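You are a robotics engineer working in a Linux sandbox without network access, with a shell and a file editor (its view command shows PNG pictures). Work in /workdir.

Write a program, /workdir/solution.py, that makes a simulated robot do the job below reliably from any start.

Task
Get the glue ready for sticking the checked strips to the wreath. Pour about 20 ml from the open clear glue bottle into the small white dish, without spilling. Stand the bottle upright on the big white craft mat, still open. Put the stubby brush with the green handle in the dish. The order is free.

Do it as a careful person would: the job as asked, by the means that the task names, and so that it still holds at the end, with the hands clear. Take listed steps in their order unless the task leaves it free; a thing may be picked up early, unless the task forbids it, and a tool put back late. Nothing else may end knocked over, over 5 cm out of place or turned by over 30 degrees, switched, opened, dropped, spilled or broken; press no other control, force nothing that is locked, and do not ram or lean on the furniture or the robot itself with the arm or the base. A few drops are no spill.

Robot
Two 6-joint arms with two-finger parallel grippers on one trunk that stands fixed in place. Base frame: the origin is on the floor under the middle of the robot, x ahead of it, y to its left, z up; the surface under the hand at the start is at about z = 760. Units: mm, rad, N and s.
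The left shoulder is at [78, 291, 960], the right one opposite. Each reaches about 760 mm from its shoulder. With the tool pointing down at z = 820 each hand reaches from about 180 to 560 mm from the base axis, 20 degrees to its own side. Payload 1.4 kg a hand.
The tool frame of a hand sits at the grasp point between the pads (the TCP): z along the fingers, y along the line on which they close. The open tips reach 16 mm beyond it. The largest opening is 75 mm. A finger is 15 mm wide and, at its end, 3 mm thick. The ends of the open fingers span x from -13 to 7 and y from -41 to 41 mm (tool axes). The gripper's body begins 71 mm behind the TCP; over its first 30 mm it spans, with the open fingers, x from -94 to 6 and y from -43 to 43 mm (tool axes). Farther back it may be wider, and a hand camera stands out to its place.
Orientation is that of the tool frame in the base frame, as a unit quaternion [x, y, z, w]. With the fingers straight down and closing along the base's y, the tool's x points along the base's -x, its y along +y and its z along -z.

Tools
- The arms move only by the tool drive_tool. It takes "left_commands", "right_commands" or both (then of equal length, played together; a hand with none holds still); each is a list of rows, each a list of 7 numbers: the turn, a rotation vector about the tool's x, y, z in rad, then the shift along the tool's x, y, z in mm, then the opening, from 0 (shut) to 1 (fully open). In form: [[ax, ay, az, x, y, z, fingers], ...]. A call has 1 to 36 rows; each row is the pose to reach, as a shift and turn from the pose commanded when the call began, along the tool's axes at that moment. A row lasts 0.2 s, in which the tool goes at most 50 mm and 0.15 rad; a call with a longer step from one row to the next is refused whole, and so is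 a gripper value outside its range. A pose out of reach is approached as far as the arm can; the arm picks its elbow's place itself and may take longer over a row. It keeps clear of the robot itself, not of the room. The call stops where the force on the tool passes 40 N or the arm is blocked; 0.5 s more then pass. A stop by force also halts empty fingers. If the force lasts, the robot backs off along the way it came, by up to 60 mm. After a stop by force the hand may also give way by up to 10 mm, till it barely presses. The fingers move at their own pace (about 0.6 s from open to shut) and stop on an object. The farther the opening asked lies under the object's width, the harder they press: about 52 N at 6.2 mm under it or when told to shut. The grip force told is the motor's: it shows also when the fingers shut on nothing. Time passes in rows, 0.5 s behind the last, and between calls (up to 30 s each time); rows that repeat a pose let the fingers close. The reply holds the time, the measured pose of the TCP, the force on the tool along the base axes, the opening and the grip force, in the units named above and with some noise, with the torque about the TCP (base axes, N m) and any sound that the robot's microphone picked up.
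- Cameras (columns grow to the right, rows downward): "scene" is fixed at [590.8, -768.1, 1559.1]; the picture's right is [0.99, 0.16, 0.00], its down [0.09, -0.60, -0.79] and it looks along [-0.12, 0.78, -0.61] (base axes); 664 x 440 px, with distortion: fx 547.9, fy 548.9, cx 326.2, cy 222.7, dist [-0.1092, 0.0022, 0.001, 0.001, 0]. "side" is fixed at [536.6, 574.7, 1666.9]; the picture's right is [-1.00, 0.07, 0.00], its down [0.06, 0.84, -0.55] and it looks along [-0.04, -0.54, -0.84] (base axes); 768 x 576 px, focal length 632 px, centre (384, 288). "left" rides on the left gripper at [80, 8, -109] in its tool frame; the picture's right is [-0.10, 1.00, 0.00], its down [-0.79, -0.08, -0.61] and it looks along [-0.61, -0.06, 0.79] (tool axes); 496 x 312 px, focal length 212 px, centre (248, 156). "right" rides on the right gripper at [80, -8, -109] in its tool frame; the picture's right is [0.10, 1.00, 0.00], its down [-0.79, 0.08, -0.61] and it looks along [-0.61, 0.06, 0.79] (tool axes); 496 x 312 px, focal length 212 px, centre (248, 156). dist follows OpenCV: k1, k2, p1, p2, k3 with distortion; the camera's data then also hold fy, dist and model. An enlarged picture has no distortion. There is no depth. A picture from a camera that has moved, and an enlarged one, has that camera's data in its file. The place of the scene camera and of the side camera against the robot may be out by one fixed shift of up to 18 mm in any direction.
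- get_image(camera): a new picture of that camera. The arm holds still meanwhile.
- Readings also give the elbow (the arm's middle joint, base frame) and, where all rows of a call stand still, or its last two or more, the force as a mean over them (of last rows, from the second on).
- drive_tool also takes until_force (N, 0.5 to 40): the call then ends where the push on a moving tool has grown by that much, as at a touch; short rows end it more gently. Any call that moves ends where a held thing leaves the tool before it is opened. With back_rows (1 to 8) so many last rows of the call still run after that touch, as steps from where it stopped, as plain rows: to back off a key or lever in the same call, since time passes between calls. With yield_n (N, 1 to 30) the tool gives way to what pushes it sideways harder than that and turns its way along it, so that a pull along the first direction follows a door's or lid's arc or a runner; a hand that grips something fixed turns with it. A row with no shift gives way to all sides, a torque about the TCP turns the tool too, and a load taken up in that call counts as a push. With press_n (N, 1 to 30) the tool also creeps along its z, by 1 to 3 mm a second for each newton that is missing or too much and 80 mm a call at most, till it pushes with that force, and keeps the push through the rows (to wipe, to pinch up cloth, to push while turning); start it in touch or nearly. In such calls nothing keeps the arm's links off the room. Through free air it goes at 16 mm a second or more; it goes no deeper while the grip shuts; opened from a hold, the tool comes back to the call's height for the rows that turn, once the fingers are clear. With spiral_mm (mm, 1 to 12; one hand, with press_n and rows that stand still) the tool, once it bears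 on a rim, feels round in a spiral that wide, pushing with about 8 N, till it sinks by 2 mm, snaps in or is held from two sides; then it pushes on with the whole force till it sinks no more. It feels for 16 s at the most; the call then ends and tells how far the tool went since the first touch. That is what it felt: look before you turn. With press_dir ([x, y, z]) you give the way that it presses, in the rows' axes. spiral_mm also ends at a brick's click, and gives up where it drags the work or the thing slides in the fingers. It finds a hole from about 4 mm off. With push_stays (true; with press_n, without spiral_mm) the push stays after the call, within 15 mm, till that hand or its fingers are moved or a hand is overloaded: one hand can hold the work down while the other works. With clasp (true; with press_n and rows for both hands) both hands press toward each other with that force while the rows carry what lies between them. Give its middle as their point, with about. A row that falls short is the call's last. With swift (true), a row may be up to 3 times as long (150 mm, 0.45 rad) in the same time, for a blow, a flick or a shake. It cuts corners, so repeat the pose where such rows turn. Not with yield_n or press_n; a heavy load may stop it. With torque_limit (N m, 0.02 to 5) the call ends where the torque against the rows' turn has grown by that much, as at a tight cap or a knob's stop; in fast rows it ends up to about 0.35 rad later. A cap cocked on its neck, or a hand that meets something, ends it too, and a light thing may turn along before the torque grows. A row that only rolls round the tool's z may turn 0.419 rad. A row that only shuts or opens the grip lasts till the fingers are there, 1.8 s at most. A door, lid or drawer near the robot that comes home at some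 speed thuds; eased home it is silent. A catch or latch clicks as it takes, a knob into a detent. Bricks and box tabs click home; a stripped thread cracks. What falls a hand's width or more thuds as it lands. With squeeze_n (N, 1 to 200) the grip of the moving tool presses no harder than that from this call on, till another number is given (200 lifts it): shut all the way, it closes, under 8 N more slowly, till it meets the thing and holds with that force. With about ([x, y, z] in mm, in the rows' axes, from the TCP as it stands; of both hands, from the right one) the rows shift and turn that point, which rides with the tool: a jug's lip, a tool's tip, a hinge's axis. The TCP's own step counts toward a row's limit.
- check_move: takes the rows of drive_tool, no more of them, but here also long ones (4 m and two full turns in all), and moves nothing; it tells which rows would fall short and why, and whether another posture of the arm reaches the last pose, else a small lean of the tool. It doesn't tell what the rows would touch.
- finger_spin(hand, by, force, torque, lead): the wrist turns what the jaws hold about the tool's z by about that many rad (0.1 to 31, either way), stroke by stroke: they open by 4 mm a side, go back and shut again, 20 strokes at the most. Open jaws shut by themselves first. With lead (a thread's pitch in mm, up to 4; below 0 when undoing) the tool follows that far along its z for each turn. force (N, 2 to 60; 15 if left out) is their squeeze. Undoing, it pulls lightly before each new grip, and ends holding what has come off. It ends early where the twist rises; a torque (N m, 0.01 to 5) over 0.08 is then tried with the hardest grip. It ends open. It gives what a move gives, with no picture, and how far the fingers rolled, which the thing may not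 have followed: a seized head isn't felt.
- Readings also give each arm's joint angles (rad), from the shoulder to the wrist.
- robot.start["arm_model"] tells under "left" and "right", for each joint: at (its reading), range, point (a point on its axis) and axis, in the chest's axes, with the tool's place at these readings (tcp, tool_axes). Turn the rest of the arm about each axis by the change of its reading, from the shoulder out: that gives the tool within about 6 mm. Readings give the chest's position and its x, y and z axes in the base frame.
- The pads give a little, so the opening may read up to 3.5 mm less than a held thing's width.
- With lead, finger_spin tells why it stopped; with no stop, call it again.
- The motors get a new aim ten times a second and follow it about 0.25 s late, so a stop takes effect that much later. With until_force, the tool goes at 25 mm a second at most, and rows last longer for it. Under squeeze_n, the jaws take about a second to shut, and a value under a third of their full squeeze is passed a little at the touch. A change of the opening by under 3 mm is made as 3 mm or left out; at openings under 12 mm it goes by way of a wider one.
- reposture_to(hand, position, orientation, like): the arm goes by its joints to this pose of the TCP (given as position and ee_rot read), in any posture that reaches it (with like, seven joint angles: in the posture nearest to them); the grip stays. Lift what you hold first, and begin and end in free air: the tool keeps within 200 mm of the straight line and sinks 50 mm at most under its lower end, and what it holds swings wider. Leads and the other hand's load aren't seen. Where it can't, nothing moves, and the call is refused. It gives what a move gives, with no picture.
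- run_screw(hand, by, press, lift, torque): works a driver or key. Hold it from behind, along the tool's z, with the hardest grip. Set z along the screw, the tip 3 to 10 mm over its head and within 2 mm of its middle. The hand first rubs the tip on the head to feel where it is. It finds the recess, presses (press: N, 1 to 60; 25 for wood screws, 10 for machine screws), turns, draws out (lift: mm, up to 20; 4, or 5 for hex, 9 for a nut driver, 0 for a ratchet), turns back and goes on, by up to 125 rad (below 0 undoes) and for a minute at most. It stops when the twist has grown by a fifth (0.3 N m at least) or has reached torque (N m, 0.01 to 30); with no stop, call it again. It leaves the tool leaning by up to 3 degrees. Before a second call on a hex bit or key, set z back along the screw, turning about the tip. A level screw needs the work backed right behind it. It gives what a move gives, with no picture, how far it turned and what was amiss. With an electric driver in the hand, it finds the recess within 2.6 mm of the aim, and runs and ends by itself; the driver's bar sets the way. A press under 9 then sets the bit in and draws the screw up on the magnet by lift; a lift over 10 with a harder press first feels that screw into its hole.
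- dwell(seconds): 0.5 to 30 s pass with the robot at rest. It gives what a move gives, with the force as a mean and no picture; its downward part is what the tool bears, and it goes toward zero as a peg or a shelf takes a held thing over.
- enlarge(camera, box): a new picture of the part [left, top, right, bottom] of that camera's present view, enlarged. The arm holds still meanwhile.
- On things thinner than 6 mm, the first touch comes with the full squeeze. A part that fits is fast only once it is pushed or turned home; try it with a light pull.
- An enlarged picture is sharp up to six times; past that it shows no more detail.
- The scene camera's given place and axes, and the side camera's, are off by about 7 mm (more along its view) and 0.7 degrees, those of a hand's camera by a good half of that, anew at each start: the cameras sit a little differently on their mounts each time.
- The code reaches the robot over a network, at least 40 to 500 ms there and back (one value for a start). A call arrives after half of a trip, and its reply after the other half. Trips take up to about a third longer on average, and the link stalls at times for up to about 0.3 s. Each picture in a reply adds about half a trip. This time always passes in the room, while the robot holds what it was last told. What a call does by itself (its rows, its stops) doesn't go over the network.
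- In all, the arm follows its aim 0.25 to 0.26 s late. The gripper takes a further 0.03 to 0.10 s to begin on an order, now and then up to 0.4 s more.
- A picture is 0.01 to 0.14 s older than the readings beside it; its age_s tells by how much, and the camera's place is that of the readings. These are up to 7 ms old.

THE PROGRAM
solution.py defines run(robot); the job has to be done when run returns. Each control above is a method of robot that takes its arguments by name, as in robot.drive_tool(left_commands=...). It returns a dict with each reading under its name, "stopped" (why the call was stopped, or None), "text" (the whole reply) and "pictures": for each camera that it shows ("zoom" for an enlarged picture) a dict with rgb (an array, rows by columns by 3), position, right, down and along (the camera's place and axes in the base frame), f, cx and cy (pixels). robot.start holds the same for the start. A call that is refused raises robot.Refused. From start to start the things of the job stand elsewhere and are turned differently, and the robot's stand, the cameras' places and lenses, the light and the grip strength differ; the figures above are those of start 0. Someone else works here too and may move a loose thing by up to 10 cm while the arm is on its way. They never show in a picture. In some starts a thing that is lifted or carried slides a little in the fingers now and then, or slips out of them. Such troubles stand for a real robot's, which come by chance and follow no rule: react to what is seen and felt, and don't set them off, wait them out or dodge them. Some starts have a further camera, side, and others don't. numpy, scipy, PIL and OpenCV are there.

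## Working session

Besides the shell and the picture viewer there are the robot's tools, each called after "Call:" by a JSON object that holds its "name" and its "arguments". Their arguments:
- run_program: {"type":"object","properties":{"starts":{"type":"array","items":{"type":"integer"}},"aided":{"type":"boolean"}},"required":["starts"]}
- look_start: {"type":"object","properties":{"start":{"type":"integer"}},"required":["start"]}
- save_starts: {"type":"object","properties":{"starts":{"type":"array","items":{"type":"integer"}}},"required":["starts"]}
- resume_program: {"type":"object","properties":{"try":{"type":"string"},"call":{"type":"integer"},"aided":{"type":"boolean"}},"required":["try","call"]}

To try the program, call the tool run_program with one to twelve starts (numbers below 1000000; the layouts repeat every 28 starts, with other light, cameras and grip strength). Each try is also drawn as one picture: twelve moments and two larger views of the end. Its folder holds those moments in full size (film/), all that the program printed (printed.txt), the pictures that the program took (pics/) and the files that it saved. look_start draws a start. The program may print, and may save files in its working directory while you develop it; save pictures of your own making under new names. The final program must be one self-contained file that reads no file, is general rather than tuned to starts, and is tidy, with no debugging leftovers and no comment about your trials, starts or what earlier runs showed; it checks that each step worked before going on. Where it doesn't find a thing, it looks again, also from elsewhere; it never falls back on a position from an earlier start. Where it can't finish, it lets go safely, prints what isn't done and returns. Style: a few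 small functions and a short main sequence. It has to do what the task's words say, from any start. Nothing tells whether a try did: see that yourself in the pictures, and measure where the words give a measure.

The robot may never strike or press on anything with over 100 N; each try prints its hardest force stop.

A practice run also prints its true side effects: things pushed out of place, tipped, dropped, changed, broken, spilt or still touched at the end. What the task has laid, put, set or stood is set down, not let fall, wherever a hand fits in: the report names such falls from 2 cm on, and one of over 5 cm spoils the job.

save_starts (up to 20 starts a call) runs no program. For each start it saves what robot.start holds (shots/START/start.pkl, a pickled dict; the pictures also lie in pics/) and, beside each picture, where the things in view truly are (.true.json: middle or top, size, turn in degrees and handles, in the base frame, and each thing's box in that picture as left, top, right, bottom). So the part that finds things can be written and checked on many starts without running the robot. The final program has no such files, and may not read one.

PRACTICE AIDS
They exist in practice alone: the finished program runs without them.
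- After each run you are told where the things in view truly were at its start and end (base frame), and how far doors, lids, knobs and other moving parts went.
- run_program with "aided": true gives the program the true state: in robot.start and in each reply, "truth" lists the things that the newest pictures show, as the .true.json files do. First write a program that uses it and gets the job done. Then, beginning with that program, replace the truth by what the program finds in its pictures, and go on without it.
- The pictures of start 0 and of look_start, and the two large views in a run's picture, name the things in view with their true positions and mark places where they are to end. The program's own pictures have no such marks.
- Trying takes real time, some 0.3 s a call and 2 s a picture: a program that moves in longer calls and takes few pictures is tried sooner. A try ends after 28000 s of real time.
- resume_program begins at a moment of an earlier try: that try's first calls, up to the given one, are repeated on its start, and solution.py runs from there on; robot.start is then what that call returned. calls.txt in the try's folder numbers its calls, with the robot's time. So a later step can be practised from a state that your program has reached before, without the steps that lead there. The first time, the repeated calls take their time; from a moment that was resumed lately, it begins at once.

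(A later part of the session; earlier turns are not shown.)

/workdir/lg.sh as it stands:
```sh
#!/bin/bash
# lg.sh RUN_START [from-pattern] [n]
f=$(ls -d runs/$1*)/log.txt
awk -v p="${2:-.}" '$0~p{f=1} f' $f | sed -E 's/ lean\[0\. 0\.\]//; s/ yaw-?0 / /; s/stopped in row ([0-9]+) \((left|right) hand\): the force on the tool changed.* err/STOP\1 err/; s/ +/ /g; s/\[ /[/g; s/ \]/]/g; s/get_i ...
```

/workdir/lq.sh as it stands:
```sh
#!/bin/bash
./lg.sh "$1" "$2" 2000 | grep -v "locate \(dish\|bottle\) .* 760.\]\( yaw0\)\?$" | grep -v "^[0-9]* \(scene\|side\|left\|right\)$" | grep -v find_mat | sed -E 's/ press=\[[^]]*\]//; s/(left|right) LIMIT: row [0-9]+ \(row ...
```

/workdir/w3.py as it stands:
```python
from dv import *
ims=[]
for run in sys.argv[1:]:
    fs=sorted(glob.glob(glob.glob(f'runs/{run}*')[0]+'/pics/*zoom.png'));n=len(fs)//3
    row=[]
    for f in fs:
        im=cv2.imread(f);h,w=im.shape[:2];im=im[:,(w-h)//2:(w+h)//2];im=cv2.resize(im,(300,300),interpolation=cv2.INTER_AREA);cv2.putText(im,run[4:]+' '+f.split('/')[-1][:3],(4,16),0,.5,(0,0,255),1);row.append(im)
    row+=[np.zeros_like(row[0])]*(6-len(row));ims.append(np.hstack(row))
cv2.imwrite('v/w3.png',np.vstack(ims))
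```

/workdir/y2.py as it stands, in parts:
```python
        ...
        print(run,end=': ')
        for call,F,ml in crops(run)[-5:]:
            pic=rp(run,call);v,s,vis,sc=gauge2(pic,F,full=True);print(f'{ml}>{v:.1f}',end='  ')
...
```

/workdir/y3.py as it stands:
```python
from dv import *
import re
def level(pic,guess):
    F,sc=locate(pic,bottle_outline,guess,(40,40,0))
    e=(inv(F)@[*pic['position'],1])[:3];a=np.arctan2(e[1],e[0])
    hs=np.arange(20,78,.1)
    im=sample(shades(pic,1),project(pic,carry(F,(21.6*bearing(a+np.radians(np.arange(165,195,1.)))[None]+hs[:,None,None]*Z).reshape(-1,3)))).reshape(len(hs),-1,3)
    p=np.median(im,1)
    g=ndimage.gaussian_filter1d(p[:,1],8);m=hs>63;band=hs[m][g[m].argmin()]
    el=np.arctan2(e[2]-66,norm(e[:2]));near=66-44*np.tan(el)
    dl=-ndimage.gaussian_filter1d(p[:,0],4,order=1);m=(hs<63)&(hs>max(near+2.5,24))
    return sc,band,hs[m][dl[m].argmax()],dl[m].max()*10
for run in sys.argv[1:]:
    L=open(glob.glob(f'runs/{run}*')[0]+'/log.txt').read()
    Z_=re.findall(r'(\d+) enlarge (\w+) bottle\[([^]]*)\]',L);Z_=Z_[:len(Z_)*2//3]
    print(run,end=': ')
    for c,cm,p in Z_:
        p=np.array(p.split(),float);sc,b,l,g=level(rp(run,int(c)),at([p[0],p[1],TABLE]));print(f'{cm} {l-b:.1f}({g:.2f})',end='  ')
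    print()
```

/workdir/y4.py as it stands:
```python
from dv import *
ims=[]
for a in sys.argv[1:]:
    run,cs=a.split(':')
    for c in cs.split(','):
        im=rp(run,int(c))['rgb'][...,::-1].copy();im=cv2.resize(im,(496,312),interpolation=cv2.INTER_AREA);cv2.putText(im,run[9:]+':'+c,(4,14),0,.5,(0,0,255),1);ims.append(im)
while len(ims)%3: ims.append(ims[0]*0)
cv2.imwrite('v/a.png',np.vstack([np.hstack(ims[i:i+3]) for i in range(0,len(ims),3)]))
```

View /workdir/runs/018_start14/film.png

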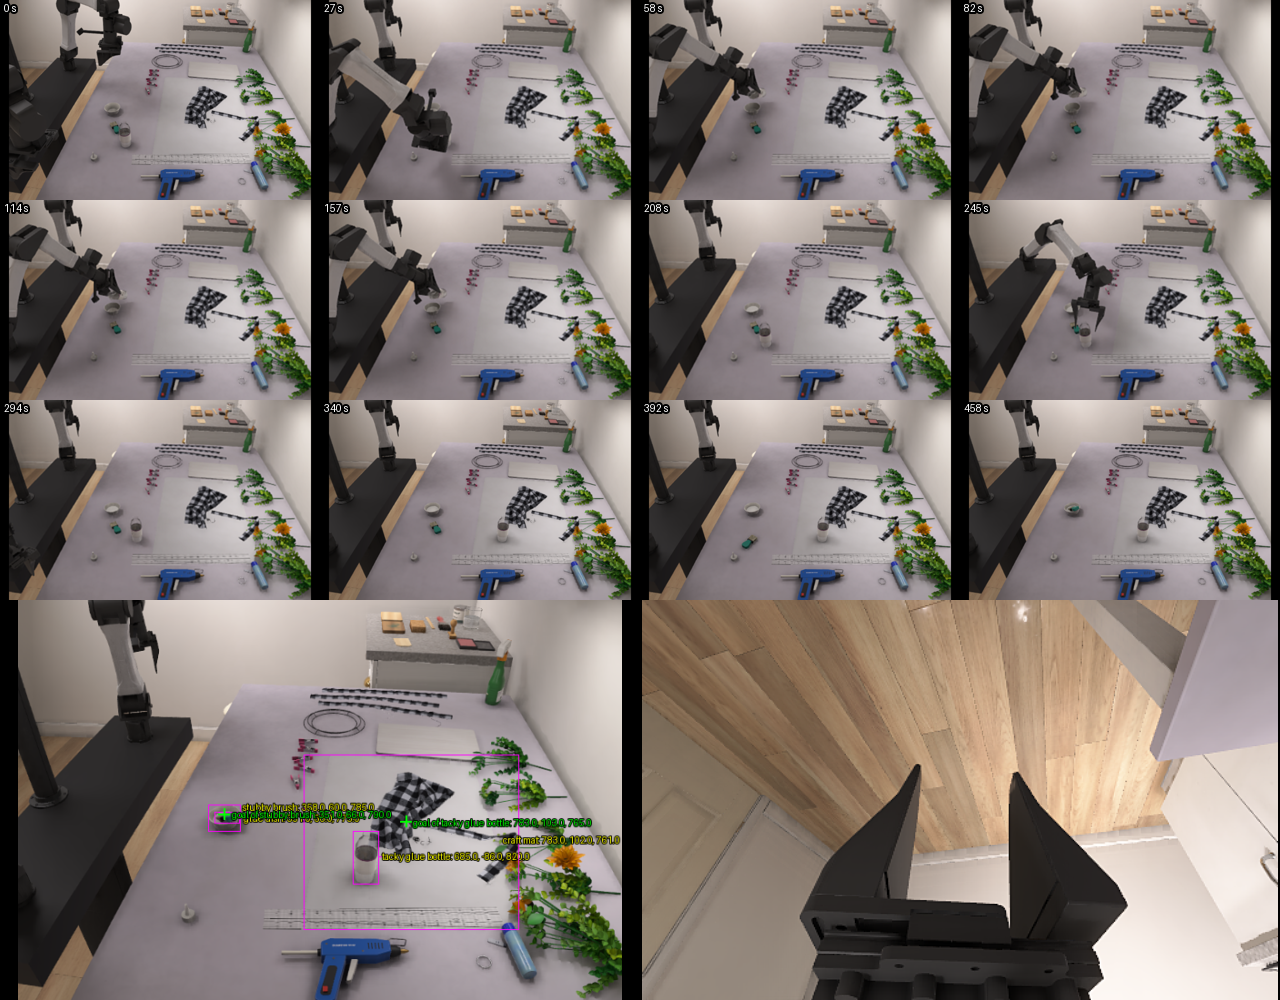

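```bash
cd /workdir && grep -ho '"name": "[^"]*"' shots/*/pics/*.true.json | sort | uniq -c | sort -rn | cut -c9- | sed 's/"name": //' | tr '\n' ' '; echo; ./lq.sh 018_start14 "bottle_is_on_mat True" 90 | grep -v "find_brush\|offset" | cut -c1-140 | head -62; python w3.py 018_start14 018_start19
```

```text
"spring clamp" "tacky glue bottle" "stubby brush" "glue dish" "craft mat" "third clamp jaw" "fourth clamp jaw" "fifth clamp jaw" "glue bottle cap" "glue stick" "second clamp jaw" "glue gun" "first clamp jaw" "sponge" "glue gun trigger" "clear ruler" "thread tangle" "near fabric edge" "glue gun switch" "far fabric edge" "check fabric" "wire wreath ring" "loose thread" "narrow fabric strip" 
> bottle_is_on_mat True inside 112
128 t364 r 23r [404 -61 916] F [-6 -4 -2] w 50.0 err [-2 2 -3] 0.6d
> hover brush right 75 [0 0 85 180] ease [45.6 58.8 17.8]
130 t367 r 6r [399 -67 829] F [3 2 1] w 50.0 err [2 2 -1] 0.4d
132 t369 r 3r [400 -72 811] F [-6 -2 0] w 50.0 err [-4 -2 -1] 0.9d
133 t370 r 1r [404 -70 811] F [-5 -1 0] w 50.0 err [0 0 -1] 0.5d
134 t373 r 17r [406 -69 778] F [0 1 0] w 50.0 until=6 STOP12 err [2 1 32] 0.3d
135 t375 r 12r [405 -69 779] F [1 0 0] w 50.0 until=9 STOP7 err [1 1 45] 0.6d
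136 t376 r 1r [406 -70 779] F [0 0 0] w 50.0 err [0 0 -3] 0.4d
138 t377 r 1r [407 -69 779] F [3 1 0] w 50.0 err [0 1 0] 0.7d
139 t379 r 1r [407 -69 778] F [0 1 0] w 28.5 squee=25 err [0 0 -1] 0.7d
140 t381 r 9r [405 -71 838] F [0 0 -2] w 28.5 err [-2 -2 -5] 1.2d
141 t384 r 13r [397 -37 876] F [-3 -1 -1] w 3.2 stopped in row 6 (right hand): the held thing left the tool; the commanded pose is now the m
put_brush: the brush left the fingers
142 t385 r 1r [398 -37 876] F [0 1 0] w 50.0 err [0 0 0] 0.1d
143 t387 r 6r [397 -37 933] F [3 1 -1] w 50.0 err [0 0 -7] 0.7d
144 t392 r 24r [-12 -516 983] F [-1 -3 1] w 50.0 err [0 -6 6] 0.3d
145 scene brush[387 -140 767]/64/180
147 t406 r 15r [280 -479 962] F [-3 1 0] w 50.0 err [-2 10 1] 0.3d
148 t409 r 14r [377 -166 919] F [3 0 -1] w 50.0 err [-1 -6 0] 0.2d
> hover brush right 74 [0 0 85 0] ease [70.7 56.2 16.7]
150 t412 r 7r [368 -163 834] F [0 -2 2] w 50.0 err [4 3 5] 0.7d
152 t414 r 3r [365 -165 812] F [0 0 1] w 50.0 err [0 1 1] 0.4d
153 t417 r 17r [364 -166 776] F [2 2 0] w 50.0 until=6 STOP12 err [-1 -1 29] 0.3d
154 t418 r 12r [362 -167 777] F [0 0 0] w 50.0 until=9 STOP5 err [-3 -2 46] 0.4d
155 t419 r 1r [363 -167 777] F [5 3 -2] w 50.0 err [0 0 -3] 0.2d
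156 right brush[387 -140 767]/62/180
157 t421 r 1r [370 -163 781] F [-3 -1 2] w 50.0 err [1 0 4] 0.8d
158 t422 r 1r [370 -163 779] F [0 0 2] w 50.0 err [1 0 2] 0.6d
159 t424 r 1r [370 -163 777] F [-5 -2 1] w 28.8 squee=25 err [0 0 -1] 0.5d
160 t426 r 9r [366 -165 832] F [2 2 -3] w 28.8 err [-4 -3 -10] 0.9d
161 t432 r 24r [308 110 895] F [2 3 1] w 28.8 err [3 3 10] 0.8d
162 right brush[291 128 867]/141/143
> locate dish 1.41 [349.1 53.1 766.2] lean[0.5 -0.5] yaw0
> hover dish right 20 ease [61.2 8.7]
163 t434 r 3r [306 101 850] F [1 6 0] w 28.8 err [-3 -1 -10] 0.9d
164 right brush[288 118 822]/143/143
> locate dish 1.43 [351.5 53.5 763.2] lean[1.6 1.1] yaw-0
165 t437 r 9r [370 43 852] F [3 10 -2] w 28.8 err [-1 0 -1] 0.8d
166 t438 r 4r [373 46 845] F [-1 0 2] w 28.8 err [1 3 14] 0.9d
167 t440 r 7r [372 44 819] F [-1 0 2] w 28.8 err [1 1 -1] 0.9d
168 t441 r 1r [372 43 818] F [-1 -2 2] w 49.8 err [0 -1 -1] 0.6d
169 t443 r 8r [370 38 848] F [-1 -4 -2] w 49.8 err [-2 -4 -15] 1.2d
170 t445 r 7r [371 39 922] F [-1 -2 -2] w 49.8 err [2 0 2] 1.2d
171 t447 r 3r [386 45 931] F [-5 -10 -1] w 49.8 err [0 2 14] 0.8d
172 right brush[358 60 785]/142/152
> locate dish 0.92 [347.3 46. 762.1] lean[-0.3 0.1] yaw0
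> brush_is_in_dish True
173 t453 r 22r [343 -506 973] F [8 -2 3] w 49.8 err [4 -1 -5] 0.6d
174 t458 r 22r [-12 -513 978] F [0 -3 2] w 49.8 err [0 -2 0] 0.7d
The dish holds about 19.7 ml of glue.
zoom tacky glue bottle
176 enlarge side bottle[685 -86 820]/-105/0 dish[351 66 775]/-166/0 brush[358 60 785]/142/152 mat[783 102 761]/-90/0
zoom tacky glue bottle
177 enlarge scene bottle[685 -86 820]/-105/0 dish[351 66 775]/-166/0 brush[358 60 785]/142/152 mat[783 102 761]/-90/0
zoom glue dish
178 enlarge side bottle[685 -86 820]/-105/0 dish[351 66 775]/-166/0 brush[358 60 785]/142/152 mat[783 102 761]/-90/0
zoom glue dish
179 enlarge scene bottle[685 -86 820]/-105/0 dish[351 66 775]/-166/0 brush[358 60 785]/142/152 mat[783 102 761]/-90/0
```

```bash
cd /workdir && python y4.py 018_start14:131,137,151,156,162,164; grep -h -B3 "left the fingers" runs/01[345]*/log.txt runs/018*/log.txt | grep -E "stopped in row|left the fingers|[0-9]+r " | cut -c1-110 | grep -B1 -E "left the tool|left the fingers" | grep -v "^--" | head -40
```

```text
16 t36 r 9r [138 -490 888] F [0 1 -2] w 44.8 err [0 3 -6] 0.7d
17 t39 r 24r [175 -515 921] F [-1 0 -2] w 33.0 stopped in row 11 (right hand): the held thing left the tool; t
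pour_glue: the bottle left the fingers
32 t68 r 9r [160 -500 882] F [-1 1 -2] w 32.4 stopped in row 9 (right hand): the held thing left the tool; the
pour_glue: the bottle left the fingers
191 t612 r 9r [171 -490 884] F [0 -1 0] w 20.8 stopped in row 9 (right hand): the held thing left the tool; th
pour_glue: the bottle left the fingers
207 t641 r 9r [164 -492 889] F [1 0 -5] w 42.6 err [-2 4 -5] 1.0d
208 t644 r 17r [216 -537 917] F [-1 3 -1] w 15.0 stopped in row 5 (right hand): the held thing left the tool; 
stand_bottle: the bottle left the fingers
483 t1794 l 9r [407 181 873] F [1 0 -3] w 44.8 err [-4 0 -10] 2.0d
484 t1796 l 24r [390 164 891] F [-1 0 -2] w 25.7 stopped in row 6 (left hand): the held thing left the tool; t
pour_glue: the bottle left the fingers
501 t1833 l 9r [409 167 884] F [0 1 0] w 20.4 stopped in row 9 (left hand): the held thing left the tool; the 
stand_bottle: the bottle left the fingers
88 t253 l 9r [463 -148 887] F [-1 2 -4] w 44.8 err [-5 5 -25] 2.1d
89 t256 l 17r [535 -84 924] F [-8 6 -1] w 13.0 stopped in row 7 (left hand): the held thing left the tool; the
stand_bottle: the bottle left the fingers
140 t381 r 9r [405 -71 838] F [0 0 -2] w 28.5 err [-2 -2 -5] 1.2d
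141 t384 r 13r [397 -37 876] F [-3 -1 -1] w 3.2 stopped in row 6 (right hand): the held thing left the tool; t
put_brush: the brush left the fingers
```

View /workdir/v/a.png

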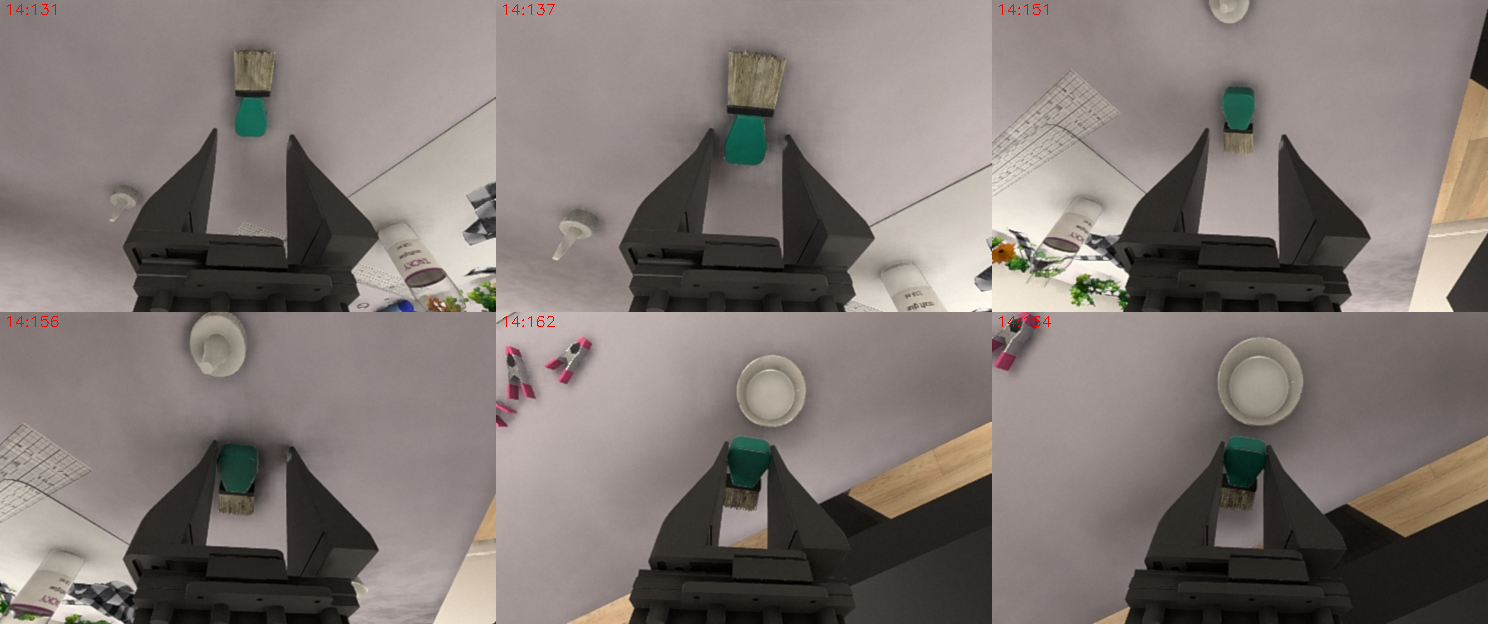

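```bash
cd /workdir && ./lq.sh 018_start19 "check_hold True" 22 | cut -c1-130; echo ...; ./lq.sh 018_start19 "hover brush" 90 | grep -v "find_brush\|offset" | cut -c1-140 | tail -32 | head -24; grep -o "^[0-9]* .*dish\[[^]]*\]/[-0-9]*" runs/018_start19/log.txt runs/018_start18/log.txt runs/018_start4/log.txt | sed -E 's/ (get_image|enlarge) (\w+) .*dish/ \2 dish/' | cut -c10-
```

```text
> check_hold True grip at [-4.4 3.7 79.3] pitch 30.0
19 t44 r 9r [645 -22 856] F [2 0 -4] w 44.1 err [-9 -5 -36] 3.4d
20 t49 r 19r [357 118 908] F [5 4 -2] w 44.1 err [9 1 14] 2.6d
21 right bottle[353 119 890]/-91/2
> locate bottle 0.90 [354.5 126.4 827.9] lean[3.6 1.2] yaw104
> check_hold True grip at [-9.3 4.6 79.4] pitch 31.3
22 t52 r 6r [346 111 874] F [-1 0 0] w 44.1 err [-3 0 10] 1.6d
23 t56 r 18r [346 115 836] F [-2 0 0] w 44.1 until=6 STOP14 err [0 3 32] 0.9d
24 t58 r 12r [344 119 836] F [0 0 0] w 44.1 until=9 STOP6 err [-1 8 45] 3.0d
25 t59 r 1r [345 119 836] F [1 1 0] w 75.1 err [0 0 0] 2.8d
26 t62 r 9r [361 64 863] F [5 4 -3] w 75.1 err [3 -1 -6] 1.8d
27 t64 r 9r [368 7 968] F [-4 -2 -3] w 75.1 err [-2 -4 -5] 3.0d
28 right bottle[348 113 818]/-91/0
> locate bottle 0.81 [344.7 112. 750.5] lean[1.7 0.7] yaw-0
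> offset [-1.3 -7.2 -6.] view 0.75
29 t70 r 19r [338 -479 964] F [-1 2 -1] w 75.1 err [10 -2 -11] 2.4d
30 t75 r 18r [-12 -518 983] F [-2 -6 2] w 75.1 err [0 -7 6] 2.1d
> plan_bottle left pitch 58 camup True None
33 t88 l 22r [269 473 963] F [-3 1 -1] w 75.1 err [-2 -3 -2] 0.9d
34 t93 l 22r [328 87 964] F [-1 5 -2] w 75.1 err [1 4 2] 0.8d
> locate bottle 0.55 [337.4 102.3 752.6] lean[-0.2 0.7] yaw0
pour_glue: the bottle is not where it was seen
...
110 right brush[456 -24 876]/168/34
> locate dish 1.01 [520. 28.4 743.6] lean[3.1 0.8] yaw-0
> hover dish right 23 ease [63.3 9.7]
111 t339 r 5r [506 -32 841] F [-4 -2 2] w 28.4 err [-2 2 8] 2.3d
112 right brush[493 -22 828]/168/35
> locate dish 1.14 [523.6 30.3 745.] lean[1.8 1.5] yaw-0
113 t343 r 8r [544 30 835] F [-8 -8 0] w 28.4 err [3 2 4] 2.9d
114 t344 r 1r [543 30 832] F [1 1 2] w 28.4 err [1 1 1] 2.9d
115 t346 r 4r [542 30 812] F [1 0 1] w 28.4 err [0 1 3] 3.2d
116 t347 r 4r [543 31 803] F [0 0 2] w 28.4 err [2 2 5] 3.5d
117 t348 r 2r [546 31 802] F [3 3 4] w 28.4 err [5 3 4] 4.0d
118 t350 r 2r [546 31 801] F [3 4 4] w 28.4 err [5 3 3] 4.9d
119 t352 r 8r [539 31 798] F [-8 -8 3] w 28.4 err [-3 2 0] 0.9d
120 t354 r 1r [537 29 797] F [-4 -4 3] w 50.5 err [-2 -2 -1] 1.0d
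121 t356 r 8r [528 20 813] F [6 6 -3] w 50.5 err [-8 -8 -29] 4.6d
122 t359 r 9r [528 20 921] F [-6 -5 -4] w 50.5 err [0 0 1] 0.3d
123 t361 r 4r [485 33 912] F [3 3 3] w 50.5 err [3 4 17] 1.9d
124 right dish[519 31 775]/-174/0 brush[527 28 785]/159/28
> locate dish 0.75 [528.5 15.2 743.5] lean[1.8 2.9] yaw-0
> brush_is_in_dish True
125 t364 r 3r [481 28 922] F [-4 -3 -3] w 50.5 err [-4 -5 -18] 0.3d
126 t368 r 15r [431 -476 963] F [6 -2 2] w 50.5 err [3 0 1] 0.9d
127 t371 r 14r [-15 -511 975] F [0 -2 1] w 50.5 err [-3 0 -2] 0.7d
The dish holds about 20.3 ml of glue.
start19/log.txt:1 side dish[513 41 775]/-161
start19/log.txt:2 scene dish[513 41 775]/-161
start19/log.txt:124 right dish[519 31 775]/-174
start19/log.txt:129 side dish[519 31 775]/-174
start19/log.txt:130 scene dish[519 31 775]/-174
start19/log.txt:131 side dish[519 31 775]/-174
start19/log.txt:132 scene dish[519 31 775]/-174
start18/log.txt:1 side dish[348 -180 775]/140
start18/log.txt:2 scene dish[348 -180 775]/140
start18/log.txt:131 right dish[346 -183 775]/138
start18/log.txt:135 side dish[346 -183 775]/138
start18/log.txt:136 scene dish[346 -183 775]/138
start18/log.txt:137 side dish[346 -183 775]/138
start18/log.txt:138 scene dish[346 -183 775]/138
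start4/log.txt:1 side dish[425 6 775]/156
start4/log.txt:2 scene dish[425 6 775]/156
start4/log.txt:101 right dish[426 3 775]/155
start4/log.txt:105 side dish[426 3 775]/155
start4/log.txt:106 scene dish[426 3 775]/155
start4/log.txt:107 side dish[426 3 775]/155
start4/log.txt:108 scene dish[426 3 775]/155
```

```bash
cd /workdir && python y1.py 018_start4 018_start18 018_start27 018_start22 && python y3.py 018_start14 018_start18 018_start27 018_start4 018_start19 018_start22 && sed -i 's/crops(run)\[-5:\]/crops(run)[-6:]/' y2.py && python y2.py 018_start14 018_start18 018_start27 018_start4 018_start19 018_start22 2>&1 | grep -v Warn | grep -v nanmean
```

```text
018_start14: side -22.8(0.20)  scene -22.0(0.20)  side -35.2(0.25)  scene -35.0(0.18)  
018_start18: side -20.3(0.20)  scene -20.4(0.21)  side -11.4(0.01)  scene -34.2(0.16)  
018_start27: side -17.8(0.22)  scene -17.6(0.19)  side -31.2(0.27)  scene -31.4(0.18)  
018_start4: side -25.3(0.07)  scene -16.2(0.15)  side -31.6(0.12)  scene -31.3(0.30)  
018_start19: side -7.7(0.22)  scene -7.6(0.26)  side -20.9(0.30)  scene -20.4(0.22)  
018_start22: side -18.9(0.34)  scene -18.8(0.23)  side -16.1(0.01)  scene -26.6(0.01)  
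018_start14: 12.7>13.6  12.7>14.0  16.1>18.4  16.7>18.9  19.7>20.7  19.7>19.9  [0.  0.5] 0.67 0.139
018_start18: 11.1>11.6  11.7>11.6  17.3>14.2  19.7>19.9  22.2>21.9  21.6>20.7  [0.25 0.5 ] 0.65 0.149
018_start27: 11.7>12.9  11.7>13.1  15.0>12.9  16.7>18.4  19.7>21.7  19.7>20.7  [0.25 0.5 ] 0.72 0.144
018_start4: 11.7>10.1  10.6>8.1  13.3>11.8  17.9>19.2  22.9>19.4  22.9>19.7  [-1.75  1.  ] 0.81 0.131
018_start19: 13.9>13.6  13.9>14.0  17.3>17.7  17.9>17.7  20.3>19.9  20.3>19.2  [-0.25 -1.  ] 0.79 0.124
018_start22: 13.9>12.0  13.9>12.5  17.9>17.0  17.9>17.7  21.0>19.4  21.0>19.7  [-0.25 -1.25] 0.82 0.129
```

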